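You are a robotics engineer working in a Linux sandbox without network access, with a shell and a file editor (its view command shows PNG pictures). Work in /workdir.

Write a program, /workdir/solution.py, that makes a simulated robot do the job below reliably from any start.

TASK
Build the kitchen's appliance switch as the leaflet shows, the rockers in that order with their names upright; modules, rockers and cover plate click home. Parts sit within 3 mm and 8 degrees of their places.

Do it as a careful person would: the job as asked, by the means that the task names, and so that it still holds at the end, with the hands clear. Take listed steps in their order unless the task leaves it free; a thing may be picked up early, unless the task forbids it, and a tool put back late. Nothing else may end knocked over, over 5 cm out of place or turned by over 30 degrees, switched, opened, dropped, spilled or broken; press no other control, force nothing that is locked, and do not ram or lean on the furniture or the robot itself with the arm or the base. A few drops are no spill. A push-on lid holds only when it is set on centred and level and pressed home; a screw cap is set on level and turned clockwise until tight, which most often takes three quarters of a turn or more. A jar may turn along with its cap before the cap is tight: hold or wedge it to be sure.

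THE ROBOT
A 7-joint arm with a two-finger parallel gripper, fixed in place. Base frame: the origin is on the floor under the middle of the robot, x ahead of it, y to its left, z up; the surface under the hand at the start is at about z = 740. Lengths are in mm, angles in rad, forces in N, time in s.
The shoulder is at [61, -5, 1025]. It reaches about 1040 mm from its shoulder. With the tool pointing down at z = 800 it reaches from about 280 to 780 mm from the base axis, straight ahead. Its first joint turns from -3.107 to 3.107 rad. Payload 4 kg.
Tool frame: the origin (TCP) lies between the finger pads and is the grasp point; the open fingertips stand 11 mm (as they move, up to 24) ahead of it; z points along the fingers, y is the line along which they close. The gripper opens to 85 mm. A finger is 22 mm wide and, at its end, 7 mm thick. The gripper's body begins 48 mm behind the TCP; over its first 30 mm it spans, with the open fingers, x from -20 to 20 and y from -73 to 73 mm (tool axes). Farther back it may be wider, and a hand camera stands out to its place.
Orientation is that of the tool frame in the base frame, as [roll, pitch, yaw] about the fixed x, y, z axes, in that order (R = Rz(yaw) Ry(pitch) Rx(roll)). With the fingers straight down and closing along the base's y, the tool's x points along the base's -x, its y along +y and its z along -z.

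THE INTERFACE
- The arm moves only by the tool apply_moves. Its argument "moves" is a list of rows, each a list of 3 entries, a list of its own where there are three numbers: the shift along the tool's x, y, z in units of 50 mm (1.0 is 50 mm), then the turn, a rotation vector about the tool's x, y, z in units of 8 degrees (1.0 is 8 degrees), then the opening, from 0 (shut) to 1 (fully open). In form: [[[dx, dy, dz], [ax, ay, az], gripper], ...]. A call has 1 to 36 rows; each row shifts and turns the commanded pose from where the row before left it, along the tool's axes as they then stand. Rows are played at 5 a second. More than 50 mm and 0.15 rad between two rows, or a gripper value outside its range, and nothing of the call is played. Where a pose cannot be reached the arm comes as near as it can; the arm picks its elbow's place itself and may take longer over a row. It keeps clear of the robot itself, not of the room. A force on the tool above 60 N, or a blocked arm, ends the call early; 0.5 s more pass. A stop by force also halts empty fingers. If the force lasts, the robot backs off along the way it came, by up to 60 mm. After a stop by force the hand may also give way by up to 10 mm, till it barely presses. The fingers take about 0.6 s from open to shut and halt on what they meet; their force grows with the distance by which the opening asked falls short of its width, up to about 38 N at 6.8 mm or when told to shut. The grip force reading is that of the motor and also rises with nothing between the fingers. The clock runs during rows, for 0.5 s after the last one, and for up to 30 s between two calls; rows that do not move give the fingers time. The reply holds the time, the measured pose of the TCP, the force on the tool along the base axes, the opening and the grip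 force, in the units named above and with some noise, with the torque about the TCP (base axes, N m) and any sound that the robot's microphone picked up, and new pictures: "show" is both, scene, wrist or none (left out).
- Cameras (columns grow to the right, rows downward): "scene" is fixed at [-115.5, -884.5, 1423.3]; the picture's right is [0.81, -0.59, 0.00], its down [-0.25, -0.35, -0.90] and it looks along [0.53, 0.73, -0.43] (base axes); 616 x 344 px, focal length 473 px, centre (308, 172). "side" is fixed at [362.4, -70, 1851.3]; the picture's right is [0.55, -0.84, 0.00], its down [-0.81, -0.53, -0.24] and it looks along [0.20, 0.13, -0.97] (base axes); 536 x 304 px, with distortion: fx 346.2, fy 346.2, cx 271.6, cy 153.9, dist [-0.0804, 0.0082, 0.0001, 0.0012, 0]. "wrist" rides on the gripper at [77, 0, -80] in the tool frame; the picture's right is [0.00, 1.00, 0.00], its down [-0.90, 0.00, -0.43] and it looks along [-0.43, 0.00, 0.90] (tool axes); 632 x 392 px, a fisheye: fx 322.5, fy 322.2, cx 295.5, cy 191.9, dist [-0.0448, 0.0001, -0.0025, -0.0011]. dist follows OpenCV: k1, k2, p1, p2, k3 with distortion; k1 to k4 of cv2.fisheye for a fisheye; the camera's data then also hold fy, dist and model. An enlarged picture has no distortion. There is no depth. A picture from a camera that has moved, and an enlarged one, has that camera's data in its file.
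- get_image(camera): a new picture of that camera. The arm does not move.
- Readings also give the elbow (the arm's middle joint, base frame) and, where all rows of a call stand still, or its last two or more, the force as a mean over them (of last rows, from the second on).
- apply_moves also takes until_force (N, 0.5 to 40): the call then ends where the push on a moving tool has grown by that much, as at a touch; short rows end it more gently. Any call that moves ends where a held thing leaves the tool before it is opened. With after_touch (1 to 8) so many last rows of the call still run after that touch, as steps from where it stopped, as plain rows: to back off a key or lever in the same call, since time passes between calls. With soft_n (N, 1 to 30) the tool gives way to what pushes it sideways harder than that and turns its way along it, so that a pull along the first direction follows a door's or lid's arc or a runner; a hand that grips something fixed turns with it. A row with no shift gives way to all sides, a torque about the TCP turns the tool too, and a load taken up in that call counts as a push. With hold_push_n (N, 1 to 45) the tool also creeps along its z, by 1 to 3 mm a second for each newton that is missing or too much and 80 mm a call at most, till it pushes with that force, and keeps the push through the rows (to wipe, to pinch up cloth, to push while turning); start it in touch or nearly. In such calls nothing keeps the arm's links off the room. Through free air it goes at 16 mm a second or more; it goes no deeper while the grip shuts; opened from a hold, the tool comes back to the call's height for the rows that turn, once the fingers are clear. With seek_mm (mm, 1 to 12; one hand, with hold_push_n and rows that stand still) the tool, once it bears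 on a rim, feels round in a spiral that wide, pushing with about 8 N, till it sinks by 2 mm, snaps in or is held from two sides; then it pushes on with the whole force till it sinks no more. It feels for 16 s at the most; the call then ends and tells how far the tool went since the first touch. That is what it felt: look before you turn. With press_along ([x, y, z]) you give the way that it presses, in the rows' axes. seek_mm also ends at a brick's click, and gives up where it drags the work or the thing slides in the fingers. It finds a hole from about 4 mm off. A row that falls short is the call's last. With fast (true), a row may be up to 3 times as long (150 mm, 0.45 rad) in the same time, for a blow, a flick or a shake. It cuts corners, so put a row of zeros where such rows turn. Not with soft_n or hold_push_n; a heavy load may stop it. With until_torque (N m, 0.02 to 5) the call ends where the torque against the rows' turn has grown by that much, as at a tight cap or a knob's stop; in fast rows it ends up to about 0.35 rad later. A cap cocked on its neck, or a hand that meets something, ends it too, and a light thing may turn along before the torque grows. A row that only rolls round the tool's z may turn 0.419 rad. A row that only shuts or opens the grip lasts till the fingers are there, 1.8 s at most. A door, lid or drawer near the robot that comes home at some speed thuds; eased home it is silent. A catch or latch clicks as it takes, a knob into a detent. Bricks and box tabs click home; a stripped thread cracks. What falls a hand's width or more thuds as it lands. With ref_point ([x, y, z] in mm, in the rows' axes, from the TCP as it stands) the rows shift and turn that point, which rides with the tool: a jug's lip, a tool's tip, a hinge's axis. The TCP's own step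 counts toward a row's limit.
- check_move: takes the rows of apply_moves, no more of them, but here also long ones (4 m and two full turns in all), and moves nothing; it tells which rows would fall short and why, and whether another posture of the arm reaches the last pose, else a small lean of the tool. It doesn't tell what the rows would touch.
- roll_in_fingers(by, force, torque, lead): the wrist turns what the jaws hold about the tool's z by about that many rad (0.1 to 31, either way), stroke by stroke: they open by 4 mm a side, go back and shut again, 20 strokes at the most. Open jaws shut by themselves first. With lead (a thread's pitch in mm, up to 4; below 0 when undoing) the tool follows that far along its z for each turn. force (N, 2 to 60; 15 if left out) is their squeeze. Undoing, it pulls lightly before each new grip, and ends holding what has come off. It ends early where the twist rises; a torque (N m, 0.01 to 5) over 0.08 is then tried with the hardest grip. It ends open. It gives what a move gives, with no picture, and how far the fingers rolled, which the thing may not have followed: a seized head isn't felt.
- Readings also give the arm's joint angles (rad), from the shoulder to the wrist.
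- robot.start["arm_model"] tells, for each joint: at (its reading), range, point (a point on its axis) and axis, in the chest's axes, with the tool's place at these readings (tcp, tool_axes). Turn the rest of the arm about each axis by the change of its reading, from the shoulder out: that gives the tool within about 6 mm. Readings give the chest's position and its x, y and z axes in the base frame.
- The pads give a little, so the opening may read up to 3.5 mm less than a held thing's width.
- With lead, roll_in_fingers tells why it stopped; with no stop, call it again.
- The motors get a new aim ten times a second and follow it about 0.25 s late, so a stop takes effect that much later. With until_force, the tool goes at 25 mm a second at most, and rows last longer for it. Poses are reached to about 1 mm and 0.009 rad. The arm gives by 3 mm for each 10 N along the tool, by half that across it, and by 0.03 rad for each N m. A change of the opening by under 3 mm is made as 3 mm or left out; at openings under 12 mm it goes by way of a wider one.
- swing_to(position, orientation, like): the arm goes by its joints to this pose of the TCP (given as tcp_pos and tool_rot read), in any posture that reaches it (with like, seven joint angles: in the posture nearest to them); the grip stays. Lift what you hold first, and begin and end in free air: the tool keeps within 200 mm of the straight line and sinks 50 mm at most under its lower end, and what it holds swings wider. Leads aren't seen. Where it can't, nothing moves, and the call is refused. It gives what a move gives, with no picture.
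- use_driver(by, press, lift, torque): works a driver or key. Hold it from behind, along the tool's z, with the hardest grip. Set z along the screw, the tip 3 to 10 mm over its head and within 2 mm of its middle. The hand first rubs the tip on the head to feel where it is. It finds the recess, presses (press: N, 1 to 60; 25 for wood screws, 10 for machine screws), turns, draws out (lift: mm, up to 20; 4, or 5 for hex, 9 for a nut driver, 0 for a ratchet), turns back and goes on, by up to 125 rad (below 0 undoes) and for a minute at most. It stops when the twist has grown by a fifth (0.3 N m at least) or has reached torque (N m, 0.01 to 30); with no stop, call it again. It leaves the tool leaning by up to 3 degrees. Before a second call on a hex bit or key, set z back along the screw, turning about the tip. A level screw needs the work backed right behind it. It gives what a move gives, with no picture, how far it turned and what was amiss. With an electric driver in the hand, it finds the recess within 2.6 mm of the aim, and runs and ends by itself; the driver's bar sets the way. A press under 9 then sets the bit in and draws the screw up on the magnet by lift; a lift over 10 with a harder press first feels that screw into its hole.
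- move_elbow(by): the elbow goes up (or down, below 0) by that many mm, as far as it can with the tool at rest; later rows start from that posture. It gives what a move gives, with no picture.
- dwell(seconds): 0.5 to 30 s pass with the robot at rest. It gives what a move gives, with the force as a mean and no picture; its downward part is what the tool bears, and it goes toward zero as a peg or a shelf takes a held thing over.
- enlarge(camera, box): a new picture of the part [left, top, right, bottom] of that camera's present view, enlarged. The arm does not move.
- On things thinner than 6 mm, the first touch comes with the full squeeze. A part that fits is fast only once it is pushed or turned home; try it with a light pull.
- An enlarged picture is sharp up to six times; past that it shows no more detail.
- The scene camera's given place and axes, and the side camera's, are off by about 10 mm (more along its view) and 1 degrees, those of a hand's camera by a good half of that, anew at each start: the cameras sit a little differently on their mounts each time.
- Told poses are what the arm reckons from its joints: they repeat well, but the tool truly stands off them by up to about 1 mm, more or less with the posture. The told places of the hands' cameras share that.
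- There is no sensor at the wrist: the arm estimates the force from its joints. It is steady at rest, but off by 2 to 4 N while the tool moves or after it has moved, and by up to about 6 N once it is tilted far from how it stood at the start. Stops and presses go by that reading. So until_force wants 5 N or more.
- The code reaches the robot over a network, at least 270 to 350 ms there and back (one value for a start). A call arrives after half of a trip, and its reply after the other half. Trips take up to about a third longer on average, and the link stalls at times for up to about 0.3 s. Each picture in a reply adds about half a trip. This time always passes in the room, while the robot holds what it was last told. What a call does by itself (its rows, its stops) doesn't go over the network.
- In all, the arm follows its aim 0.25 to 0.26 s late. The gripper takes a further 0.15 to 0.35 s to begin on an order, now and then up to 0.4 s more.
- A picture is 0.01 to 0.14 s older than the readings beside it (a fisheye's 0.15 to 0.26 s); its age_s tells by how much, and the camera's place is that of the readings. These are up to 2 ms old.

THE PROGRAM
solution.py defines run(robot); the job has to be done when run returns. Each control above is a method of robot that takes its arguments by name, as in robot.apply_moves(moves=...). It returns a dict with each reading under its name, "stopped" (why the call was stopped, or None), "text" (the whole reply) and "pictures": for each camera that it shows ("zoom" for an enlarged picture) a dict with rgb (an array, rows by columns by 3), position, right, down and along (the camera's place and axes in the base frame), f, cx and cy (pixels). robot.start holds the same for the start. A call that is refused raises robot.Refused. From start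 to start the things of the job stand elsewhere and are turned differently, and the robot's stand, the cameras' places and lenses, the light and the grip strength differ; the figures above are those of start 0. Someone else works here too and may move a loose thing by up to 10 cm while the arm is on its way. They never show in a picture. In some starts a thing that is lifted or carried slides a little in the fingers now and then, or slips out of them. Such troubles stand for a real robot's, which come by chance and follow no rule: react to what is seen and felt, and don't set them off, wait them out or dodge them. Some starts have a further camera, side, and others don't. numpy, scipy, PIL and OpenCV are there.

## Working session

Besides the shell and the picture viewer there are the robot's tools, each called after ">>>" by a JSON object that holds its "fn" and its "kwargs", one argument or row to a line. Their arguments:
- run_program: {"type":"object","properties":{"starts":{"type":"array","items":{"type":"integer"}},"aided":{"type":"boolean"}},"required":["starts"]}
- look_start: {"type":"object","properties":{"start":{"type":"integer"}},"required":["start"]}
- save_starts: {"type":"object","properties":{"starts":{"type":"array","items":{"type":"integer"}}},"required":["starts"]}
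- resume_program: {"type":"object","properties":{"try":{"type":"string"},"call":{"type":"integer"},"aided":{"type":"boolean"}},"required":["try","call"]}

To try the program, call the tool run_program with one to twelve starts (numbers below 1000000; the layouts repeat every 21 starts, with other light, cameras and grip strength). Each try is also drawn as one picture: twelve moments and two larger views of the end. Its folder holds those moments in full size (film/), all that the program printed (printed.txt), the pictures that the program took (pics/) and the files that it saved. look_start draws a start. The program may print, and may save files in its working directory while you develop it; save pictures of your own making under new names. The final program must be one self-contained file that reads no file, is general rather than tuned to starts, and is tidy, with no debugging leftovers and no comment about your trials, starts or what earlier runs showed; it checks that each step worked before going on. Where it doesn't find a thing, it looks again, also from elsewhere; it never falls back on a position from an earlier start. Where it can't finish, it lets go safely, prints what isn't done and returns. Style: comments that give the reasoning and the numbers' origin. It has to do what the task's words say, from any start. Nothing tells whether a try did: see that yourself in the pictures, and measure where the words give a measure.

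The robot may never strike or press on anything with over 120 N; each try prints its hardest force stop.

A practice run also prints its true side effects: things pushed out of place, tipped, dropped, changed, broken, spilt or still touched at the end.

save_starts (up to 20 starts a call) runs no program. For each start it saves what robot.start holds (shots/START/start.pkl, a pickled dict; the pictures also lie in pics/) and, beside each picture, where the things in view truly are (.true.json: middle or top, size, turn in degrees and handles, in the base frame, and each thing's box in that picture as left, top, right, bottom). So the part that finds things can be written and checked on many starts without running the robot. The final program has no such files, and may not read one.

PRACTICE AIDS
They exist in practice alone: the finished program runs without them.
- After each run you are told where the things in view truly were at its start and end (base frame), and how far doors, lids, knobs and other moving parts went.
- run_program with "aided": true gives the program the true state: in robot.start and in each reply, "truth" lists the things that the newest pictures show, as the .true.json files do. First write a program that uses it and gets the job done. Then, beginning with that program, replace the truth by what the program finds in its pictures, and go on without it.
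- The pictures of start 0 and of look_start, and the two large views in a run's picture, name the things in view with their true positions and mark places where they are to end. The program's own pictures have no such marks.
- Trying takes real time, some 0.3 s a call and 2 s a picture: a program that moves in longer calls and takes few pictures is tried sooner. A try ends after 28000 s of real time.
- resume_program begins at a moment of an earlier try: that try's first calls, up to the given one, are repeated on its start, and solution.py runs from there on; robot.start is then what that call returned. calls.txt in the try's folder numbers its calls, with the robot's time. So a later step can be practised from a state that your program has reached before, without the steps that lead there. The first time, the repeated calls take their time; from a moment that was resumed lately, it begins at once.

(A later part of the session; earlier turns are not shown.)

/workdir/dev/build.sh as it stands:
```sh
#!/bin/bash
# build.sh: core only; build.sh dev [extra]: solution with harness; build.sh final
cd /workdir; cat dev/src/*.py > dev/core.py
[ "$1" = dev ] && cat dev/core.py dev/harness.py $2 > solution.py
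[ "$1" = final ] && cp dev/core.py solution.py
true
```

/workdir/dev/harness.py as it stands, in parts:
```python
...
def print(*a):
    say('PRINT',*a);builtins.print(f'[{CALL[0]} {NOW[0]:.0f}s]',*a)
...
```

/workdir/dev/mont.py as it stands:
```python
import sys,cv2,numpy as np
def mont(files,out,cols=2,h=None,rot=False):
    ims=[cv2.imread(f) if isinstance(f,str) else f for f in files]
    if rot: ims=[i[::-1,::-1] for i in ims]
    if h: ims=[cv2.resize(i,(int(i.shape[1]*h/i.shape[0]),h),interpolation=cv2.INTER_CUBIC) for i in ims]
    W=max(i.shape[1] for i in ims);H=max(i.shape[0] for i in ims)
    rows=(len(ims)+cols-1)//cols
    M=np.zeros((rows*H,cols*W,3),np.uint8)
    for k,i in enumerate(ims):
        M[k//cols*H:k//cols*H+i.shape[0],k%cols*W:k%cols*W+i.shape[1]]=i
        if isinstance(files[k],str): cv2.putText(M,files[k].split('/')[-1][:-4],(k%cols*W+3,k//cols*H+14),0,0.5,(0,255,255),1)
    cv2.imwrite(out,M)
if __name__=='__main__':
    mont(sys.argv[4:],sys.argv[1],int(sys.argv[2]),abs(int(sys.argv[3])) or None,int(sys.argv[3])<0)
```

```bash
cd /workdir; cat dev/src/50_bench.py
```

```text
# ---------------------------------------------------------------- the bench

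PARTS = (FRAME, MODULE, ROCKER, COVER)
HUES = {"red": 0, "orange": 26, "yellow": 50, "green": 130, "blue": 218}    # in degrees
CELL = 10
CELLS = np.stack(np.meshgrid(*2 * [np.arange(-1200, 1201, CELL)]), -1)      # a map of all within reach


def colour_gaps(rgb):
    """How far the hue of these colours is from each of the rockers' hues, in degrees."""
    hues = cv2.cvtColor(np.float32(rgb).reshape(1, -1, 3), cv2.COLOR_RGB2HSV)[0, :, :1]
    return np.abs(wrap((hues - list(HUES.values())) * DEG)) / DEG


def square(reach, step, across=X, along=Y):
    """A grid of offsets in a plane."""
    marks = np.arange(-round(reach / step), round(reach / step) + 1) * step
    return np.array([i * across + j * along for i in marks for j in marks])


def flat_spread(height, tilt=None):
    """How far a thing that lies on a plane may be from a guess: anywhere along it, hardly off it."""
    tilt = tilt or 0.003 + 0.002 * height
    return [10, 10, height, tilt, tilt, 0.2]


def grow(mask, pixels):
    return cv2.dilate(mask.astype(np.uint8), np.ones((2 * pixels + 1,) * 2, np.uint8)) > 0


class Bench:
    """What the hand camera has found out about the bench and the things on it."""

    def __init__(self, robot, arm):
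        self.robot, self.arm = robot, arm
        self.things = []
        self.held = self.hold = None    # the thing in the fingers, and its pose on the tool
        self.level = 740.0          # the bench's top, roughly; a touch measures it later
        self.doubt = 8.0            # how far a height may be off, the camera's mount included
        self.mount = np.eye(4)      # the camera's true pose, from its told one
        self.bare = np.zeros(CELLS.shape[:2], bool)
        self.lens = View(robot.start["pictures"]["wrist"], self.mount, arm.tool, arm.gap)
        self.seat = inverse(arm.tool) @ self.lens.told      # the camera's told pose on the tool

    def named(self, name):
        return [thing for thing in self.things if thing.name == name]

    def forget(self, thing):
        self.things = [other for other in self.things if other is not thing]

    def resting(self, rest, point, yaw):
        return shift(point[0], point[1], self.level) @ turn(yaw * Z) @ rest

    # ---- room to move

    def room(self, gap, part=None, hold=None):
        """A function that tells how far the hand, or else the arm's links, stay from everything.

        The part is no obstacle; with a hold, it rides on the tool.
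        """
        spheres = hand_spheres(gap)
        # The fingers' size is known to a millimetre, the housings' less well.
        spheres[:, 3] += np.where(spheres[:, 3] > 10, 4, 0)
        if hold is not None:
            spheres = np.vstack([spheres, np.insert(carry(hold, part.shape.points[::5]), 3, 0, 1)])

        def measure(tools, skeletons):
            if tools is None:
                centres, radii = Chain.spheres(skeletons), 60     # links of 46 mm radius, and a margin
            else:
                centres = spheres[:, :3] @ tools[:, :3, :3].transpose(0, 2, 1) + tools[:, None, :3, 3]
                radii = spheres[:, 3]
            # A hand that nears the top does so on purpose, so the top needs no margin for the fingers.
            gaps = [centres[..., 2] - self.level + 2]
            if tools is not None and not self.named("leaflet"):
                gaps[0] = gaps[0] - 300         # until it is found, the leaflet may stand anywhere
            gaps += [thing.distance(centres) - (6 if thing.shape is LEAFLET else 0)
                     for thing in self.things if thing is not part]
            return (np.min(gaps, 0) - radii).min(1)
        return measure

    def possible(self, tools, room, margin=1.5):
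        """For each of these tool poses: whether the arm reaches it and nothing is in the way."""
        good = room(tools, None) > margin
        if good.any():
            _, skeletons, met = self.arm.chain.solve(tools[good])
            good[good] = met & (room(None, skeletons) > 0)
        return good

    def free_map(self, part):
        """For each cell: how far it is from the bench's edge and from all but this part."""
        free = self.bare.copy()
        points = np.insert(CELLS[free], 2, self.level + 5, 1)
        free[free] = np.min([thing.distance(points) for thing in self.things if thing is not part], 0) > 0
        return np.float32(CELL * ndimage.distance_transform_edt(free))

    # ---- looking

    def view(self, picture):
        view = View(picture, self.mount, self.arm.tool, self.arm.gap)
        # A picture's pose is a newer reading of the tool's than the last move's.
        self.arm.tool = view.told @ inverse(self.seat)
        if self.held:
            self.held.place = self.arm.tool @ self.hold
        return view

    def zoom(self, points, subject=None):
        """An enlarged picture round these points, with the other things as screens."""
        self.lens.camera = self.arm.tool @ self.seat @ self.mount
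        pixels = self.lens.project(points)
        # Enlarging sharpens up to six times.
        half = np.clip(0.5 * np.ptp(pixels, axis=0).max() + 10, self.lens.size[0] / 12, self.lens.size[1] / 2 - 1)
        centre = np.clip((pixels.min(0) + pixels.max(0)) / 2, half, self.lens.size - half - 1)
        reply = self.robot.enlarge(camera="wrist", box=np.r_[centre - half, centre + half].astype(int).tolist())
        view = self.view(reply["pictures"]["zoom"])
        view.screens += [corners for thing in self.things if thing is not subject for corners in thing.solids
                         if length(thing.middle - view.eye) < length(points.mean(0) - view.eye) + 250]
        return view

    def scan(self, shapes=PARTS):
        """Take a picture, forget the parts that are gone, and take a close look at what is new."""
        view = self.view(self.robot.get_image(camera="wrist")["pictures"]["wrist"])
        ground = np.insert(CELLS, 2, self.level, -1).astype(float)
        green = view.holds(ground) & (sample(view.foreign, view.project(ground)) < -0.5)
        labels, count = ndimage.label(green)
        if count:
            self.bare |= labels == np.bincount(labels[green]).argmax()
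        for thing in [thing for thing in self.things if thing.loose]:
            view.screens = view.fingers + [c for other in self.things if other is not thing for c in other.solids]
            points = carry(thing.place, thing.shape.points)
            if view.shows(points).mean() > 0.8 and np.mean(sample(view.foreign, view.project(points)) > 0) < 0.1:
                self.forget(thing)
        if self.bare.sum() > 100:
            self.examine(view, shapes)
        return view

    def examine(self, view, shapes):
        """Find the blots on the bench's top that no known thing explains, and recognise them."""
        top = np.zeros(self.bare.shape, np.uint8)
        cv2.fillConvexPoly(top, cv2.convexHull(np.argwhere(self.bare.T).astype(np.int32)), 1)
        pixels = np.stack(np.meshgrid(*map(np.arange, view.size)), -1)
        # Parts are 8 to 40 mm high, so their outlines lie about 10 mm over the top.
        ground = view.ground(pixels, self.level + 10)
        on_top = sample(cv2.erode(top, None), (ground[..., :2] - CELLS[0, 0]) / CELL) > 0
        new = on_top & view.holds(ground) & (view.foreign > 0)
        fingers, tried = grow(view.paint(view.fingers), 4 + int(self.doubt)), np.zeros_like(new)
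        for _ in range(20):
            known = grow(view.paint([corners for thing in self.things for corners in thing.solids]), 4)
            blots = ndimage.binary_opening(ndimage.binary_closing(new, iterations=2) & ~known & ~fingers & ~tried)
            labels, count = ndimage.label(blots)
            if not count:
                return
            blot = labels == np.bincount(labels[blots]).argmax()
            centre, sides, _ = cv2.minAreaRect(np.float32(ground[blot][:, :2]))
            fitting = [shape for shape in shapes if 0.55 < max(sides) / (2 * shape.radius) < 1.5 and min(sides) > 12]
            thing = self.recognise(fitting, centre) if fitting else None
            if (thing is None and MODULE in shapes and 45 < max(sides) < 260 and min(sides) > 20
                    and not (grow(blot, 2) & fingers).any()):
                # Small parts that lie close together make one blot; begin with its thickest spot.
                thickest = ground.reshape(-1, 3)[ndimage.distance_transform_edt(blot).argmax()]
                thing = self.recognise((MODULE, ROCKER), thickest)
            if thing is None:
                tried |= grow(blot, 2)
            else:
                tried |= grow(view.paint(thing.solids), 4)
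                self.things = [other for other in self.things if other.name != thing.name
                               or (thing.shape is MODULE and length(other.middle - thing.middle) > 15)]
                self.things.append(thing)

    def recognise(self, shapes, point):
        """The thing of one of these shapes that lies near this point, in whatever way, or None."""
        radius = max(shape.radius for shape in shapes)
        view = self.zoom(np.r_[point[:2], self.level + 10] + ring(radius, radius, 0) * 1.1)
        found = []
        for shape in shapes:
            step = shape.step
            yaws = np.arange(0, 2 * np.pi, 1.5 * step / shape.radius)
            places = [self.resting(rest, point, yaw) for rest in shape.rests for yaw in yaws]
            chosen = []
            for _, place in view.search(shape, places, square(5 * step, step), step, True):
                if len(chosen) < 10 and all(length(difference(place, other)[3:]) > 0.3 for other in chosen):
                    chosen.append(place)
                    place, share = view.fit(shape, place, flat_spread(self.doubt), reach=1.5 * step)
                    # A part is seldom on its back, and the frame looks much the same that way.
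                    score = (share + view.contrast(shape, place)[0] + view.marked(shape, place)
                             - 0.2 * (place[2, 2] < -0.9))
                    found.append((score, share, shape, place))
        score, share, shape, place = max(found, key=lambda entry: entry[0])
        if score < 1.0 or share < 0.58 or view.shows(carry(place, shape.points)).mean() < 0.7:
            return None
        if shape is not ROCKER:
            return Thing(shape, place)
        colours = sample(view.rgb, view.project(carry(place, shape.middle + square(4, 1))))
        return Thing(shape, place, list(HUES)[colour_gaps(np.median(colours, 0)).argmin()] + " rocker")

    def track(self, thing, spread=None, axes=np.eye(3), reach=8.0, angle=0.2, instead=None):
        """Measure anew a thing that may have slid and turned in the plane of the first two axes."""
        shape, middle = thing.shape, thing.middle
        corners = carry(thing.place, shape.corners)
        view = self.zoom(corners + unit(corners - middle) * (reach + 2), instead or thing)
        step = min(shape.step, reach / 2)
        angles = np.linspace(-angle, angle, 2 * int(angle * shape.radius / step / 1.5) + 3)
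        places = [shift(middle) @ turn(axes[:, 2] * a) @ shift(-middle) @ thing.place for a in angles]
        found = view.search(shape, places, square(reach, step, axes[:, 0], axes[:, 1]), step, False)
        fits = [view.fit(shape, guess, spread or flat_spread(self.doubt), axes, 1.5 * step)
                for guess in [thing.place] + [place for _, place in found[:4]]]
        place, share = max(fits, key=lambda fit: fit[1])
        if share > 0.3:
            thing.place = place
        return view if share > 0.3 else None

    def calibrate(self, sightings, level=None):
        """Find the camera's true mount from (told camera pose, box in camera) pairs: the box stands still.

        The box's height and the camera's height on the tool trade against each other
        unless a touch has given the bench's level.
        """
        box = self.named("box")[0]

        def placed(x):
            return self.resting(BOX.rests[0] @ shift(0, 0, x[8]), x[6:8], x[9])

        def misfit(x):
            # The mount is off by about 6 mm and 0.6 degrees, a told pose by under 1 mm.
            terms = [x[:6] / np.repeat([6, 0.01], 3), [(self.level + x[8] - (level or self.level)) / (0.1 if level else 8)]]
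            for told, seen in sightings:
                spread = np.repeat([0.3 + length(seen[:3, 3]) / 1000, 0.002], 3)
                terms.append(difference(placed(x), told @ nudge(x[:6]) @ seen) / spread)
            return np.concatenate(terms)

        x = least_squares(misfit, np.r_[np.zeros(6), box.middle[:2], 0, heading(box.place[:, 0])],
                          loss="soft_l1", x_scale="jac").x
        box.place, self.mount = placed(x), nudge(x[:6])
        self.level += x[8]

    def find_leaflet(self, view):
        """Look for the sheet's lower edge: paper above it, bench before it and at its ends.

        It faces the reader, as the board's arrow does, and may stand anywhere round the box.
        """
        box = self.named("box")[0]
        view.screens = view.fingers + box.solids
        across = np.linspace(-195, 195, 14)
        paper = carry(SHEET, [[x, y, 0] for x in across for y in (20, 70)])
        front = np.array([[x, -14, 0] for x in across])
        ends = [np.array([[x * side, y, 0] for x in (226, 240) for y in (30, 60)]) for side in (-1, 1)]
        offsets, best, guess = square(480, 12), 0, None
        for yaw in heading(box.place[:, 0]) + np.arange(-24, 25, 3) * DEG:
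            place = self.resting(np.eye(4), box.middle, yaw)

            def foreign(points):
                return sample(view.clear_foreign, view.project(carry(place, points) + offsets[:, None])).mean(1)

            # From aside the sheet hides the bench at its far end; there, look past its edge.
            signs = [foreign(paper), -foreign(front)] + [-np.minimum(foreign(end), foreign(carry(SHEET, end)))
                                                         for end in ends]
            scores = np.min(signs, 0) + np.mean(signs, 0)
            if scores.max() > best:
                best, guess = scores.max(), shift(offsets[scores.argmax()]) @ place
        if best > 1.2:
            place, share = view.fit(LEAFLET, guess, flat_spread(self.doubt, 0.003), reach=35)
            if share > 0.7:
                self.things = [thing for thing in self.things if thing.shape is not LEAFLET] + [Thing(LEAFLET, place)]

    def read_order(self):
        """The rockers' colours from left to right in the leaflet's view from above, or None."""
        page = self.named("leaflet")[0].place @ SHEET
        row = PANEL + np.outer(np.arange(-2, 3), [PANEL_PITCH, 0, 0])
        view = self.zoom(carry(page, PANEL + ring(90, 60, 0)), self.named("leaflet")[0])
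        if not view.shows(carry(page, row)).all():
            return None
        patches = row[:, None] + square(0.25 * PANEL_PITCH, 0.25 * PANEL_PITCH)
        best, order = 0, None
        for offset in square(14, 1):
            colours = sample(view.rgb, view.project(carry(page, patches + offset)))
            vivid = 1 - colours.min(-1) / (colours.max(-1) + 1)
            match = (vivid[..., None] * np.exp(-(colour_gaps(colours).reshape(5, -1, 5) / 20) ** 2)).mean(1)
            places, hues = linear_sum_assignment(-match)
            if match[places, hues].min() > best:
                best, order = match[places, hues].min(), [list(HUES)[hue] for hue in hues]
        return order if best > 0.15 else None
```

```bash
cd /workdir; cat dev/src/60_grasp.py dev/src/70_job.py
```

```text
# ---------------------------------------------------------------- grasps

HOVER = 60.0        # over a grasp: clear of all parts, and the camera sees the part between the fingers
TIP_GAP = 1.5       # under the fingertips, for the arm's error of about 1 mm
# More than 62 degrees of lean would bring the gripper's body down on the bench.
LEANS = DEG * np.array([0, 20, -20, 35, -35, 45, -45, 55, -55, 62, -62])
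SKEWS = DEG * np.array([0, 14, -14, 28, -28])
PAD = np.array([[x, 0, -back] for x in range(-10, 11, 2) for back in range(1, 30, 2)], float)   # 4 mm2 each


class Grasp:
    """A way to take a part: `tool` and `approach` are poses in the part's axes.

    The approach may be skewed to the part's sides; closing then turns the part straight.
    """

    def __init__(self, tool, approach, width, opening, cost):
        self.tool, self.approach, self.width, self.opening, self.cost = tool, approach, width, opening, cost


def tip_corners(tool, width):
    return carry(tool, ring(11, width / 2 + 7, fingertip(width)))


def grasps(shape, up, later_up, leans=LEANS, skews=(0,), floor=None):
    """The grasps that keep the fingers over the bench while `up`, and then `later_up`, points upward.

    With a floor, the fingertips keep over that height in the part instead.
    """
    found = []
    for rank, (middle, axis, width, half) in enumerate(shape.grips):
        if max(abs(axis @ up), abs(axis @ later_up)) > 0.15:
            continue
        level = unit(np.cross(up, axis))
        pad = PAD + fingertip(width) * Z
        for lean, side in itertools.product(leans, (1, -1)):
            along = np.cos(lean) * np.cross(level, axis) + np.sin(lean) * level
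            if along @ later_up > -np.cos(64 * DEG):
                continue
            tool = pose(np.c_[np.cross(side * axis, along), side * axis, along],
                        middle - (fingertip(width) - 7) * along)

            def lifted(tool, way):
                ground = (shape.corners @ way).min() if floor is None else floor
                return shift(way * max(0, ground + TIP_GAP - (tip_corners(tool, width) @ way).min())) @ tool

            # Of a leaning pad only a corner meets a flat part; bring that corner to the grip's middle.
            tool = lifted(tool, up)
            points = carry(tool, pad) - middle
            low = np.abs(points @ up) < np.abs(up) @ half
            if not low.any():
                continue
            tool = lifted(shift(-level * (points[low] @ level).mean()) @ tool, later_up)
            area = 4 * (np.abs(carry(tool, pad) - middle) <= np.add(half, axis)).all(1).sum()
            if area < 28:
                continue
            cost = np.arccos(min(-along @ up, -along @ later_up, 1)) + 0.4 * rank + 30 / area
            for skew, play in itertools.product(skews, (14, 7)):
                approach = shift(middle) @ turn(skew * up) @ shift(-np.array(middle)) @ tool
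                opening = min(85, width + play + 35 * abs(np.tan(skew)))
                found.append(Grasp(tool, approach, width, opening, cost + 3 * abs(skew) + 0.3 * (play < 10)))
    return found


def seating_grasps(shape):
    """From straight above and across the row, with the fingertips over the face that is seated."""
    return [grasp for grasp in grasps(shape, Z, Z, leans=(0,), floor=0) if abs(grasp.tool[1, 1]) > 0.9]


def column(tool):
    """Poses on the way down to this one."""
    return np.array([shift(0, 0, height) @ tool for height in (0, 10, 25, HOVER)])


# ---------------------------------------------------------------- the job

# For each part: how far over its seat it first meets its guides, and how far
# over it the part stays until it is pressed (the frame only rests on the box).
ENTRY = {FRAME: 7.5, MODULE: 27.0, ROCKER: 5.0, COVER: 11.0}
PROUD = {FRAME: 0.0, MODULE: 2.0, ROCKER: 2.0, COVER: 2.0}
HALF_TURN = turn(np.pi * Z)


class Job:
    def __init__(self, robot):
        self.robot, self.arm = robot, Arm(robot)
        self.bench, self.chain = Bench(robot, self.arm), self.arm.chain
        self.box = None
        self.undone = ["frame", "modules", "rockers", "cover"]

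    # ---- getting about

    def travel(self, goal, opening=None):
        arm, bench = self.arm, self.bench
        arm.lift_elbow()
        room = bench.room(max(arm.gap, opening or 0), bench.held, bench.hold)
        path, _ = arm.route(arm.joints, arm.aim, goal, room)
        if path is None:
            raise Trouble("there is no free way there")
        arm.follow(path, opening)

    def look_at(self, point, distance, twists=(0, 90, -90)):
        """Bring the camera this far from the point, with the shut fingers out of its way; whether it got there."""
        bearing, room = heading(point - self.chain.hub), self.bench.room(0)
        for twist in twists:
            # With the camera outward, a lean of 25 degrees lets it look straight down.
            for lean in (25, 12, 40, 0, 55) if twist == 0 else (0, 12, 25, -12):
                tool = self.chain.from_polar([0, bearing, 0, 0, -lean * DEG, twist * DEG])[0]
                tool[:3, 3] += point - carry(tool @ self.bench.seat, [0, -0.05 * distance, distance])
                if self.bench.possible(tool[None], room, 20)[0]:
                    try:
                        self.travel(tool, 0)
                        return True
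                    except Trouble:
                        continue
        return False

    def lookouts(self, near=None):
        """Go from one high view to the next, the nearest to that point first; each covers about 600 x 1200 mm."""
        fans = [[(680, 0), (680, 45), (680, -45)],
                [(520, 22), (520, -22), (520, 75), (520, -75), (850, 22), (850, -22), (800, 75), (800, -75)]]
        for fan in fans:
            points = [self.chain.hub + [r * np.cos(b * DEG), r * np.sin(b * DEG), self.bench.level] for r, b in fan]
            while points:
                here = self.arm.tool[:3, 3] if near is None else near
                point = points.pop(int(np.argmin(length(np.array(points) - here))))
                if self.look_at(point, 490):
                    yield

    # ---- getting to know the bench

    def find_box_and_leaflet(self):
        bench = self.bench
        for _ in self.lookouts(self.chain.hub + [680, 0, 0]):
            view = bench.scan([BOX])
            if bench.named("box"):
                break
        else:
            raise Trouble("the box is nowhere to be seen")
        self.box = bench.named("box")[0]
        bench.find_leaflet(view)
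        for x, y, twist in itertools.product((0, 150, -150), (170, 320), (0, 90, -90)):
            if bench.named("leaflet"):
                return
            if self.look_at(carry(self.box.place, [x, y, -52]), 490, (twist,)):
                bench.find_leaflet(bench.scan([]))
        raise Trouble("the leaflet is nowhere to be seen")

    def calibrate(self):
        """See the box from several sides to find the camera's mount, and touch it for its height."""
        bench, sightings = self.bench, []
        twist = self.chain.twists(self.box.place[None] @ DOWN)[0] / DEG
        twists = sorted([twist, twist - np.copysign(180, twist)], key=lambda t: abs(t - self.arm.joints[6] / DEG))
        for distance, twist in ((270, twists[0]), (330, 0), (270, twists[1]), (300, 45), (300, -45)):
            if len(sightings) < 3 and self.look_at(self.box.middle, distance, (twist,)):
                seen = Thing(BOX, self.box.place)
                view = bench.track(seen, flat_spread(10, 0.03), reach=20, angle=0.06, instead=self.box)
                if view:
                    sightings.append((view.told, inverse(view.camera) @ seen.place))
        if len(sightings) < 3:
            raise Trouble("the box could not be measured")
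        bench.calibrate(sightings)
        # With 45 mm between them, the fingertips come down on the box's two long walls.
        tool = self.over(self.box.place, 45)
        self.travel(shift(0, 0, 20) @ tool, 45)
        if not self.arm.feel(shift(0, 0, -15) @ tool, 6, 10):
            raise Trouble("the box is not where it was seen")
        level = carry(self.arm.tool, fingertip(self.arm.gap) * Z)[2] - BOX.rests[0][2, 3]
        self.arm.rise(40)
        bench.calibrate(sightings, level)
        bench.doubt = 1.0

    def over(self, place, gap):
        """The handier tool pose that has the fingertips at this place, closing along its y."""
        tools = np.array([place @ side @ DOWN @ shift(0, 0, -fingertip(gap)) for side in (np.eye(4), HALF_TURN)])
        twists = self.chain.twists(tools)
        return tools[np.argmin(np.abs(twists - self.arm.joints[6]) + 9 * (np.abs(twists) > 2.5))]

    def read_leaflet(self):
        for distance, twist in itertools.product((400, 490), (0, 90, -90)):
            leaflet = self.bench.named("leaflet")[0]
            if self.look_at(carry(leaflet.place, [40, -40, 0]), distance, (twist,)):
                self.bench.find_leaflet(self.bench.scan([]))
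                order = self.bench.read_order()
                if order:
                    return order
        raise Trouble("the leaflet could not be read")

    def loose(self, name):
        return [thing for thing in self.bench.named(name) if thing.loose]

    def survey(self, enough, near=None):
        """Look over the bench until `enough` holds."""
        for _ in self.lookouts(near):
            self.bench.scan()
            if enough():
                return

    # ---- planning

    def takeable(self, part, candidates):
        """Those grasps that can be made where the part lies, the best first."""
        found = []
        for opening in {grasp.opening for grasp in candidates}:
            group = [grasp for grasp in candidates if grasp.opening == opening]
            tools = np.array([column(part.place @ grasp.approach) for grasp in group])
            good = self.bench.possible(tools.reshape(-1, 4, 4), self.bench.room(opening)).reshape(len(group), -1)
            twists = np.abs(self.chain.twists(tools[:, 0]))
            found += [(grasp.cost + 0.15 * twist, grasp) for grasp, fine, twist in zip(group, good.all(1), twists) if fine]
        return [grasp for _, grasp in sorted(found, key=lambda entry: entry[0])]

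    def seatings(self, part, seats):
        """The (grasp, seat) pairs that take an upright part straight to its seat, the best first."""
        if part.up[2] < 0.95:
            return []
        pairs = [(grasp, seat) for grasp in self.takeable(part, seating_grasps(part.shape)) for seat in seats]
        if not pairs:
            return []
        picks = np.array([part.place @ grasp.tool for grasp, _ in pairs])
        hovers = np.array([shift(0, 0, self.headroom(part, seat)) @ seat @ grasp.tool for grasp, seat in pairs])
        good = self.bench.possible(hovers, self.bench.room(pairs[0][0].opening, part))
        turns = np.abs(self.chain.twists(hovers) - self.chain.twists(picks))
        costs = [grasp.cost for grasp, _ in pairs] + 0.1 * turns + 0.1 * np.abs(self.chain.twists(picks) - self.arm.joints[6])
        return [pairs[i] for i in np.argsort(costs) if good[i]]

    def headroom(self, part, seat):
        """How far over its seat a part is clear of all that is built so far."""
        top = max(carry(thing.place, thing.shape.corners)[:, 2].max()
                  for thing in self.bench.things if not thing.loose and thing.shape is not LEAFLET)
        return top - carry(seat, part.shape.corners)[:, 2].min() + 12

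    def parking(self, part, hold, opening, rest, seats):
        """A pose in which a part so held can be set down in this rest and be taken on from, or None."""
        bench = self.bench
        free = bench.free_map(part)
        radii = length(CELLS - self.chain.hub[:2])
        spots = CELLS[::4, ::4][((free > 45) & (radii > 380) & (radii < 680))[::4, ::4]]
        if not len(spots):
            return None
        # Short ways are best, and at 520 mm out the hand can lean most ways.
        costs = (length(spots - part.middle[:2]) + length(spots - self.box.middle[:2])
                 + 2 * np.abs(length(spots - self.chain.hub[:2]) - 520)) / 500
        goals = np.array([bench.resting(rest, spot, yaw) for spot in spots for yaw in np.arange(0, 360, 20) * DEG])
        outline = part.shape.points[::8] @ goals[:, :2, :3].transpose(0, 2, 1) + goals[:, None, :2, 3]
        space = sample(free, (outline - CELLS[0, 0]) / CELL).min(1)
        tools = goals @ inverse(hold)
        costs = np.repeat(costs, 18) + 0.3 * np.abs(self.chain.twists(tools) - self.arm.joints[6]) - np.minimum(space, 70) / 50
        order = [i for i in np.argsort(costs) if space[i] > 28]
        room, place, tried = bench.room(opening, part), part.place, 0
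        try:
            for batch in np.array_split(order, max(1, len(order) // 100)):
                batch = batch.astype(int)
                batch = batch[bench.possible(tools[batch], room)] if len(batch) else batch
                for i in batch[:3]:
                    part.place, tried = goals[i], tried + 1
                    onward = (self.seatings(part, seats) if part.up[2] > 0.95
                              else self.takeable(part, grasps(part.shape, part.up, Z)))
                    if onward and bench.possible(column(tools[i]), room).all():
                        return goals[i]
                if tried > 15:
                    return None
        finally:
            part.place = place
        return None

    def relocation(self, part, seats):
        """A grasp and a rest that bring the part nearer to being seated: upright if that can be, or None."""
        rests = sorted(part.shape.rests, key=lambda rest: -round(rest[2, 2]) - 0.5 * (rest[2, :3] @ part.up))
        for rest in rests:
            if rest[2, 2] < -0.9 or (part.up[2] > 0.95 and rest[2, 2] < 0.9):
                continue
            for grasp in self.takeable(part, grasps(part.shape, part.up, rest[2, :3], skews=SKEWS))[:4]:
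                hover = shift(0, 0, HOVER) @ part.place @ grasp.approach
                if (self.parking(part, inverse(grasp.tool), grasp.opening, rest, seats) is not None
                        and self.arm.route(self.arm.joints, self.arm.aim, hover, self.bench.room(grasp.opening))[0]):
                    return grasp, rest
        return None

    # ---- handling

    def take(self, part, grasp):
        arm, bench = self.arm, self.bench
        self.travel(shift(0, 0, HOVER) @ part.place @ grasp.approach, grasp.opening)
        # Someone may have moved the part, or a neighbour, while the arm was on its way.
        bench.scan()
        if part not in bench.things or not bench.track(part):
            bench.forget(part)
            bench.scan()
            raise Trouble(f"the {part.name} is no longer where it was")
        tool = part.place @ grasp.approach
        if not bench.possible(column(tool), bench.room(grasp.opening), 0.5).all():
            raise Trouble(f"the {part.name} must be taken another way")
        arm.follow(line(arm.aim, shift(0, 0, HOVER - 10) @ tool) + [shift(0, 0, HOVER - 15) @ tool])
        if arm.feel(tool) and arm.tool[2, 3] > tool[2, 3] + 2.5:
            raise Trouble(f"the fingers met something over the {part.name}")
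        # The squeeze is full once the opening asked is 7 mm short of the part.
        arm.grip(grasp.width - 8)
        if abs(arm.gap - grasp.width + 0.5) > 3:
            arm.grip(grasp.opening)
            raise Trouble(f"the fingers did not close on the {part.name}")
        bench.held, bench.hold = part, inverse(grasp.tool)
        self.grasp = grasp
        arm.rise(25)
        self.regard()

    def regard(self):
        """Measure how the part sits in the fingers: it can slide and turn between the pads."""
        arm, bench = self.arm, self.bench
        part = bench.held
        part.place = arm.tool @ bench.hold
        if arm.gap < self.grasp.width - 4:
            raise Trouble(f"the {part.name} slipped out")
        if not bench.track(part, flat_spread(0.5, 0.015), arm.tool[:3, [2, 0, 1]], reach=7, angle=0.4):
            raise Trouble(f"the {part.name} cannot be made out in the fingers")
        bench.hold = inverse(arm.tool) @ part.place

    def let_go(self, height):
        arm, bench = self.arm, self.bench
        bench.held.place = arm.tool @ bench.hold
        bench.held = bench.hold = None
        arm.grip(self.grasp.opening)
        arm.rise(height)

    def park(self, rest, seats):
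        """Set the held part down on a free spot."""
        arm, bench = self.arm, self.bench
        part = bench.held
        goal = self.parking(part, bench.hold, self.grasp.opening, rest, seats)
        if goal is None:
            raise Trouble(f"there is no free spot for the {part.name}")
        self.travel(shift(0, 0, 25) @ goal @ inverse(bench.hold))
        self.regard()
        tool = goal @ inverse(bench.hold)
        arm.go(shift(0, 0, 12) @ tool)
        arm.feel(shift(0, 0, -2) @ tool, 6, 15)
        if arm.tool[2, 3] > tool[2, 3] + 4:
            raise Trouble(f"the {part.name} came down on something")
        self.let_go(HOVER)
        part.place = goal

    def fetch(self, name, seats):
        """Take a part of this name from above, after setting it upright within reach; its seat."""
        for _ in range(5):
            if not self.loose(name):
                self.survey(lambda: self.loose(name), self.arm.tool[:3, 3])
            parts = sorted(self.loose(name), key=lambda part: length(part.middle - self.box.middle) - 999 * part.up[2])
            for part in parts:
                pairs = self.seatings(part, seats)
                if pairs:
                    self.take(part, pairs[0][0])
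                    return pairs[0][1]
                plan = self.relocation(part, seats)
                if plan:
                    self.take(part, plan[0])
                    self.park(plan[1], seats)
                    break
            else:
                raise Trouble(f"no {name} can be {'reached' if parts else 'found'}")
        raise Trouble(f"the {name} will not stand where it can be taken")

    def set_in(self, base, offset):
        """Lower the held part onto its seat, which is at this offset from the base, and let go."""
        arm, bench = self.arm, self.bench
        part = bench.held
        headroom = self.headroom(part, base.place @ offset)

        def tool(height):
            return shift(0, 0, height) @ base.place @ offset @ inverse(bench.hold)

        self.travel(tool(headroom))
        for _ in range(3):
            # Part and base are measured from one pose, so the errors of arm and camera cancel.
            self.regard()
            if not bench.track(base, [1, 1, 1, 0.004, 0.004, 0.01], reach=2, angle=0.01):
                raise Trouble(f"the {base.name} cannot be made out")
            if tip_corners(inverse(bench.hold), arm.gap)[:, 2].min() < -1.5 or bench.hold[2, 2] > -0.95:
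                raise Trouble(f"the {part.name} has slid too far in the fingers")
            arm.settle(tool(headroom - 5))
            if not arm.feel(shift(0, 0, ENTRY[part.shape] + 8 - headroom) @ arm.aim):
                arm.settle(tool(ENTRY[part.shape] + 3), False)
                arm.feel(shift(0, 0, -ENTRY[part.shape] - 7) @ arm.aim, 9, 15)
            height = arm.tool[2, 3] - tool(0)[2, 3]
            if height < PROUD[part.shape] + 1.5:
                return self.let_go(22)
            arm.rise(headroom - height)
        raise Trouble(f"the {part.name} does not go in")

    def press(self, part, seat):
        """Press the part with the fingertips, harder step by step, until it snaps."""
        arm = self.arm
        # On the cover the tips bear on the two rails beside its window.
        gap = 38 if part.shape is COVER else 0
        tool = self.over(seat @ shift(0, 0, part.shape.corners[:, 2].max()), gap)
        arm.follow(line(arm.aim, shift(0, 0, 8) @ tool), gap)
        arm.settle(shift(0, 0, 6) @ tool)
        arm.feel(shift(0, 0, -10) @ arm.aim, 6, 10)
        for force in (15, 25, 35, 45):
            arm.play([arm.aim] * 8, hold_push_n=force)
            if "snap" in arm.heard:
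                break
        arm.rise(70)

    def mount(self, name, base, offset):
        """Bring a part of this name to its seat; whatever goes wrong on the way, look and begin again."""
        offsets = [offset] if "rocker" in name else [offset, offset @ HALF_TURN]
        for _ in range(8):
            try:
                seats = [base.place @ option for option in offsets]
                seat = self.fetch(name, seats)
                part, offset = self.bench.held, inverse(base.place) @ seat
                self.set_in(base, offset)
                if part.shape is not FRAME:
                    self.press(part, base.place @ offset)
                part.place, part.loose = base.place @ offset, False
                return part
            except Trouble as trouble:
                print(f"Trying again: {trouble}.")
                self.free_hand(seats)
        raise Trouble(f"the {name} could not be mounted")

    def free_hand(self, seats):
        arm, bench = self.arm, self.bench
        arm.rise(40)
        if bench.held and arm.gap < self.grasp.width - 4:
            bench.forget(bench.held)
            bench.held = bench.hold = None
        if bench.held:
            self.park(bench.held.shape.rests[0], seats)

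    def build(self):
        self.find_box_and_leaflet()
        self.calibrate()
        order = self.read_leaflet()
        self.survey(lambda: sum(thing.loose for thing in self.bench.things) >= 12)
        frame = self.mount("frame", self.box, np.eye(4))
        if frame.place[:3, 0] @ self.box.place[:3, 0] < 0:
            frame.place = frame.place @ HALF_TURN
        for x in WINDOWS:
            self.mount("module", frame, shift(x, 0, 8))
        for x, colour in zip(WINDOWS, order):
            self.mount(f"{colour} rocker", frame, shift(x, 0, 16))
        self.mount("cover", self.box, np.eye(4))


def run(robot):
    try:
        Job(robot).build()
    except Trouble as trouble:
        print(f"Not done: {trouble}.")
```

```bash
cd /workdir; cat dev/dry.py; ls runs | tail -20; ls dev; cat dev/x_survey.py; cat dev/replay.py
```

```text
"""Kinematic dry run of the job on a known world."""
import pickle,sys,time;sys.path.insert(0,'dev')
import core
from core import *
from replay import SH
class Fake:
    def __init__(s,start):
        s.start=start;s.ch=Chain(start);s.q=np.array(start['joint angles']);s.T=s.ch.forward(s.q[None])[0][0];s.gap=85;s.t=0;s.width=None;s.elbows=0;s.worst=0
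        start['tcp_pos']=s.T[:3,3].tolist();start['tool_rot']=Rotation.from_matrix(s.T[:3,:3]).as_euler('xyz').tolist()
    def reply(s,**k):
        T=s.ch.forward(s.q[None])[0][0]
        return dict({'tcp_pos':T[:3,3],'tool_rot':Rotation.from_matrix(T[:3,:3]).as_euler('xyz'),'joint angles':s.q,'finger_gap':s.gap,'ft_force':[0,0,0],'stopped':None},**k)
    def apply_moves(s,moves,**k):
        assert 0<len(moves)<=36
        for d,a,g in moves:
            assert length(np.array(d))<=1 and length(np.array(a))*8*DEG<=.15,(d,a)
            for i in range(2):
                s.q=s.ch.approach(s.q[None],(s.T@nudge(np.r_[np.array(d)*50,np.array(a)*8*DEG]*(i+1)/2))[None],4)[0][0]
            s.T=s.T@nudge(np.r_[np.array(d)*50,np.array(a)*8*DEG]);s.gap=max(g*85,s.width or 0)
        s.t+=.2*len(moves)+.85
        return s.reply(heard='snap' if 'hold_push_n' in k else '')
    def move_elbow(s,by):
        s.elbows+=1;s.t+=2.5;s.q=s.ch.solve(s.T[None])[0][0];return s.reply()
def dry(start,things,verbose=False):
    r=Fake(start);j=Job(r);b=j.bench;b.things=things;b.doubt=1;j.box=b.named('box')[0];ev=[]
    c=carry(inverse(j.box.place),np.insert(CELLS,2,740,-1));b.bare=(np.abs(c[...,0])<600)&(c[...,1]<390)&(c[...,1]>-330)
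    b.scan=lambda *a:None;b.track=lambda *a,**k:True
    j.find_box_and_leaflet=j.calibrate=lambda:j.look_at(j.box.middle,400);j.read_leaflet=lambda:list(HUES);j.survey=lambda *a:None
    take,let_go=j.take,j.let_go
    def t2(part,g):
        lean=np.degrees(np.arccos(np.clip(-(part.place@g.tool)[2,2],-1,1)));sk=np.degrees(length(difference(g.tool,g.approach)[3:]))
        if lean>2 or abs(g.tool[1,1])<.9: ev.append(f"{part.name[:3]}@{length(part.middle[:2]-j.chain.hub[:2]):.0f}:{lean:.0f}"+(f"s{sk:.0f}" if sk>1 else '')+('xyz'[np.abs(g.tool[:3,1]).argmax()] if abs(g.tool[1,1])<.9 else ''))
        r.width=g.width;take(part,g)
    def l2(h): r.width=None;let_go(h)
    j.take,j.let_go=t2,l2
    core.print=lambda *a:ev.append('!'+' '.join(a))
    t=time.time()
    try: j.build();res='ok'
    except Trouble as e: res='FAIL '+str(e)
    ev=[e for i,e in enumerate(ev) if i==0 or e!=ev[i-1]]
    return f'{res} sim {r.t:.0f} cpu {time.time()-t:.0f} elbow {r.elbows} '+' '.join(ev)
def load(run):
    from replay import pic_start
    D=pickle.load(open(run+'/log.pkl','rb'));st=dict(D['start'],pictures=dict(wrist=pic_start(run)))
    th=[]
    for sh,name,place,loose in D['world']['things']:
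        if sh=='frame' and place[2,2]<0: place=place@shift(0,0,8)@turn(np.pi*X)
        th.append(Thing(SH[sh],place,name))
    return st,th
if __name__=='__main__':
    for a in sys.argv[1:]: print(a,dry(*load('runs/'+a)),flush=True)
003_start0
004_start0
005_start0
006_start0
006_start1
006_start10
006_start11
006_start2
006_start3
006_start4
006_start5
006_start6
006_start7
006_start8
006_start9
007_start0
007_start1
a.png
b.png
build.sh
core.py
dims.pkl
dims.py
dims2.py
dry.py
exp0.py
exp1.py
handov.py
harness.py
ikstudy.py
meas.py
mont.py
ov.py
ov_scene_0.png
ov_scene_12.png
ov_side_0.png
ov_side_12.png
ov_wrist_0.png
ov_wrist_12.png
pads.py
replay.py
src
sweep_exp.py
t_fg.py
t_leaf.py
t_lean.py
v6.py
x_survey.py
def dev_run(robot):
    j=Job(robot);j.find_box_and_leaflet();j.calibrate();o=j.read_leaflet()
    j.survey(lambda: sum(thing.loose for thing in j.bench.things) >= 12)
    print(''.join(c[0] for c in o),len(j.bench.things),round(j.bench.level,1))
"""Offline replay of logged recognise/track calls."""
import pickle,sys,json,glob;sys.path.insert(0,'dev')
from core import *
from mont import mont
SH={s.name:s for s in (BOX,FRAME,MODULE,ROCKER,COVER,LEAFLET)}
import functools
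@functools.cache
def files(run):
    calls=[e[1] for e in pickle.load(open(run+'/log.pkl','rb'))['log'] if e[0]=='call' and e[2] in('enlarge','get_image')]
    fs=sorted((f for f in glob.glob(f'{run}/pics/*.json') if '/000_' not in f),key=lambda f:int(f.split('/')[-1].split('_')[0]))
    return dict(zip(calls[::-1],fs[::-1]))
def pic(run,n):
    f=files(run)[n];p=json.load(open(f));p['rgb']=cv2.imread(f[:-5]+'.png')[:,:,::-1];return p
class R:
    def __init__(s,run,D,n): s.start=dict(D['start'],pictures=dict(wrist=pic_start(run)));s.run,s.n=run,n
    def enlarge(s,**k): return dict(pictures=dict(zoom=pic(s.run,s.n)))
    def get_image(s,**k): return dict(pictures=dict(wrist=pic(s.run,s.n)))
def pic_start(run):
    p=json.load(open(f'{run}/pics/000_wrist.json'));p['rgb']=cv2.imread(f'{run}/pics/000_wrist.png')[:,:,::-1];return p
def bench(run,D,n,w):
    r=R(run,D,n);a=Arm(r);b=Bench(r,a);a.gap=w['gap'];a.tool=w['tool'];b.level,b.mount,b.doubt=w['level'],w['mount'],w['doubt']
    for sh,name,place,loose in w['things']:
        t=Thing(SH[sh],place,name);t.loose=loose;b.things.append(t)
    if w['held'] is not None: b.held,b.hold=b.things[w['held']],w['hold']
    z=b.zoom
    def zoom(*x,**k): b.last=z(*x,**k);return b.last
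    b.zoom=zoom
    return b
def draw(v,shape,place,txt=''):
    im=(255*(v.rgb[:,:,::-1]/255.)**.65).astype(np.uint8).copy()
    if place is not None:
        pts,px,nm=v.outline(shape,place);o,c=v.ridges(px,nm,4);g=(c*np.exp(-.5*(o/1.2)**2)).max(1)
        for u,k in zip(px,g): cv2.circle(im,tuple(int(a*16) for a in u),26,(0,255,0) if k>.4 else (0,0,255),-1,cv2.LINE_AA,4)
    cv2.putText(im,txt,(5,22),0,.7,(0,255,255),2);return im
def redo(run,D,e):
    b=bench(run,D,e[1],e[2])
    if e[0]=='recognise':
        t=b.recognise([SH[s] for s in e[3]],e[4]);return b,t
    t=b.things[e[2]['index'][0]];k=dict(e[5])
    if not np.allclose(t.place,e[2]['guess']): k['instead']=t;t=Thing(t.shape,e[2]['guess'],t.name)
    return b,(t if b.track(t,*e[4],**k) else None)
if __name__=='__main__':
    run='runs/'+sys.argv[1];D=pickle.load(open(run+'/log.pkl','rb'));want=[int(a) for a in sys.argv[2:]];ims=[]
    for e in D['log']:
        if e[0] in('recognise','track') and e[1] in want:
            b,t=redo(run,D,e);ims.append(draw(b.last,t and t.shape,t and t.place,f'{e[1]} {t and t.name}'))
            print(e[1],e[0],t and (t.name,t.place[:3,3].round(1),t.up.round(2)))
    mont(ims,'dev/a.png',3 if len(ims)<7 else 4,632 if len(ims)<4 else 460)
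```

```bash
cd /workdir; ls shots/0 shots/0/pics; python3 -c "
import json,glob
for f in sorted(glob.glob('shots/0/pics/*.true.json'))[:1]:
    print(f); print(open(f).read()[:2500])
"; ls runs/007_start0; head -c 1500 runs/007_start0/calls.txt
```

```text
shots/0:
pics
start.pkl

shots/0/pics:
000_scene.json
000_scene.png
000_scene.true.json
000_side.json
000_side.png
000_side.true.json
000_wrist.json
000_wrist.png
000_wrist.true.json
shots/0/pics/000_scene.true.json
{"time_s": 0.0, "things": [{"name": "grid frame", "centre": [480.0, 233.0, 744.0], "size": [168.0, 50.0, 8.0], "yaw": -173.0, "tilt": 0, "foot_top_z": [740.0, 748.0], "box": [227, 182, 282, 207]}, {"name": "switch module", "centre": [573.0, 418.0, 752.0], "size": [24.0, 42.0, 40.0], "yaw": -108.0, "tilt": 86, "foot_top_z": [738.0, 765.0], "box": [245, 158, 258, 169]}, {"name": "switch module", "centre": [878.0, 377.0, 752.0], "size": [24.0, 42.0, 40.0], "yaw": -47.0, "tilt": 86, "foot_top_z": [738.0, 765.0], "box": [325, 143, 337, 154]}, {"name": "switch module", "centre": [653.0, 314.0, 752.0], "size": [24.0, 42.0, 40.0], "yaw": -33.0, "tilt": 86, "foot_top_z": [738.0, 765.0], "box": [283, 163, 295, 175]}, {"name": "switch module", "centre": [748.0, 223.0, 752.0], "size": [24.0, 42.0, 40.0], "yaw": -82.0, "tilt": 86, "foot_top_z": [738.0, 765.0], "box": [321, 165, 336, 177]}, {"name": "switch module", "centre": [714.0, 570.0, 752.0], "size": [24.0, 42.0, 40.0], "yaw": -51.0, "tilt": 86, "foot_top_z": [738.0, 765.0], "box": [260, 136, 272, 146]}, {"name": "red hob rocker", "centre": [598.0, -104.0, 746.0], "size": [23.0, 30.0, 12.0], "yaw": 101.0, "tilt": 0, "foot_top_z": [740.0, 752.0], "box": [351, 227, 365, 238]}, {"name": "orange oven rocker", "centre": [555.0, 52.0, 746.0], "size": [23.0, 30.0, 12.0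], "yaw": 160.0, "tilt": 0, "foot_top_z": [740.0, 752.0], "box": [304, 207, 315, 217]}, {"name": "blue fridge rocker", "centre": [681.0, -341.0, 746.0], "size": [23.0, 30.0, 12.0], "yaw": -13.0, "tilt": 0, "foot_top_z": [740.0, 752.0], "box": [443, 261, 460, 275]}, {"name": "green washer rocker", "centre": [480.0, 13.0, 746.0], "size": [23.0, 30.0, 12.0], "yaw": 112.0, "tilt": 0, "foot_top_z": [740.0, 752.0], "box": [289, 221, 302, 232]}, {"name": "yellow hood rocker", "centre": [795.0, 103.0, 746.0], "size": [23.0, 30.0, 12.0], "yaw": -156.0, "tilt": 0, "foot_top_z": [740.0, 752.0], "box": [357, 180, 369, 188]}, {"name": "steel cover plate", "centre": [623.0, -169.0, 750.0], "size": [176.0, 58.0, 20.0], "yaw": 2.0, "tilt": 0, "foot_top_z": [740.0, 760.0], "box": [348, 221, 415, 261]}]}
calls.txt
dev.txt
film
film.png
log.pkl
pics
printed.txt
solution.py
1 5.6 s apply_moves
2 6.0 s get_image
3 6.6 s enlarge
4 12.1 s apply_moves
5 12.5 s enlarge
6 16.2 s apply_moves
7 16.5 s enlarge
8 20.5 s apply_moves
9 20.8 s enlarge
10 22.8 s apply_moves
11 26.2 s apply_moves
12 27.4 s apply_moves
13 31.2 s apply_moves
14 31.5 s get_image
15 33.1 s enlarge
16 35.1 s apply_moves
17 35.4 s get_image
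18 36.0 s enlarge
19 40.7 s enlarge
20 43.3 s enlarge
21 46.2 s enlarge
22 49.1 s enlarge
23 52.0 s enlarge
24 54.8 s enlarge
25 57.9 s enlarge
26 60.8 s enlarge
27 63.9 s enlarge
28 66.7 s enlarge
29 69.6 s enlarge
30 72.5 s enlarge
31 75.5 s enlarge
32 78.6 s enlarge
33 81.8 s enlarge
34 84.9 s enlarge
35 87.8 s enlarge
36 90.9 s enlarge
37 93.9 s enlarge
38 97.2 s enlarge
39 100.2 s enlarge
40 103.2 s enlarge
41 106.2 s enlarge
42 109.2 s enlarge
43 112.0 s enlarge
44 117.8 s apply_moves
45 118.1 s get_image
46 118.8 s enlarge
47 121.4 s enlarge
48 124.4 s enlarge
49 127.3 s enlarge
50 135.9 s apply_moves
51 136.2 s get_image
52 136.9 s enlarge
53 139.5 s enlarge
54 144.3 s apply_moves
55 144.6 s get_image
56 145.3 s enlarge
57 150.1 s enlarge
58 153.3 s enlarge
```

```bash
cd /workdir; dev/build.sh dev; python3 -c "import ast;ast.parse(open('solution.py').read())"
```

```text
(no output)
```

>>> {"fn": "run_program", "kwargs": {
  "starts": [1]
}}

```text
start 1: the program ran to its end; ended at 176 s after 88 calls; force stops 0; side effects: gs module2 is still touched; picture: runs/008_start1/film.png
truly, at the start (base frame, mm): grid frame middle [819.0, -1.0, 744.0], turned -94.0 degrees; switch module middle [460.0, 76.0, 752.0], turned 40.0 degrees; switch module middle [544.0, -92.0, 752.0], turned -123.0 degrees; switch module middle [486.0, 318.0, 752.0], turned 81.0 degrees; switch module middle [558.0, -11.0, 752.0], turned -29.0 degrees; switch module middle [481.0, 158.0, 752.0], turned 36.0 degrees; red hob rocker middle [523.0, 419.0, 746.0], turned -10.0 degrees; orange oven rocker middle [468.0, 528.0, 746.0], turned -34.0 degrees; blue fridge rocker middle [742.0, 286.0, 746.0], turned -155.0 degrees; green washer rocker middle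 [285.0, 548.0, 746.0], turned -25.0 degrees; yellow hood rocker middle [475.0, 599.0, 746.0], turned 86.0 degrees; steel cover plate middle [697.0, 525.0, 750.0], turned -80.0 degrees; appliance switch leaflet middle [308.0, 251.0, 873.0], turned 91.0 degrees
truly, at the end (base frame, mm): grid frame middle [600.0, 271.0, 796.0], turned -90.0 degrees; switch module middle [460.0, 76.0, 752.0], turned 40.0 degrees; switch module middle [544.0, -92.0, 752.0], turned -123.0 degrees; switch module middle [482.0, 240.0, 784.0], turned 100.0 degrees; switch module middle [558.0, -11.0, 752.0], turned -29.0 degrees; switch module middle [481.0, 158.0, 752.0], turned 36.0 degrees; red hob rocker middle [523.0, 419.0, 746.0], turned -10.0 degrees; orange oven rocker middle [468.0, 528.0, 746.0], turned -34.0 degrees; blue fridge rocker middle [742.0, 286.0, 746.0], turned -155.0 degrees; green washer rocker middle [285.0, 548.0, 746.0], turned -25.0 degrees; yellow hood rocker middle [475.0, 599.0, 746.0], turned 86.0 degrees; steel cover plate middle [697.0, 525.0, 750.0], turned -80.0 degrees; appliance switch leaflet middle [308.0, 251.0, 873.0], turned 91.0 degrees
[84 167s] Trying again: the module cannot be made out in the fingers.
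[88 176s] Not done: the module cannot be made out in the fingers.
calls 88 t 175.5 cpu 52
```

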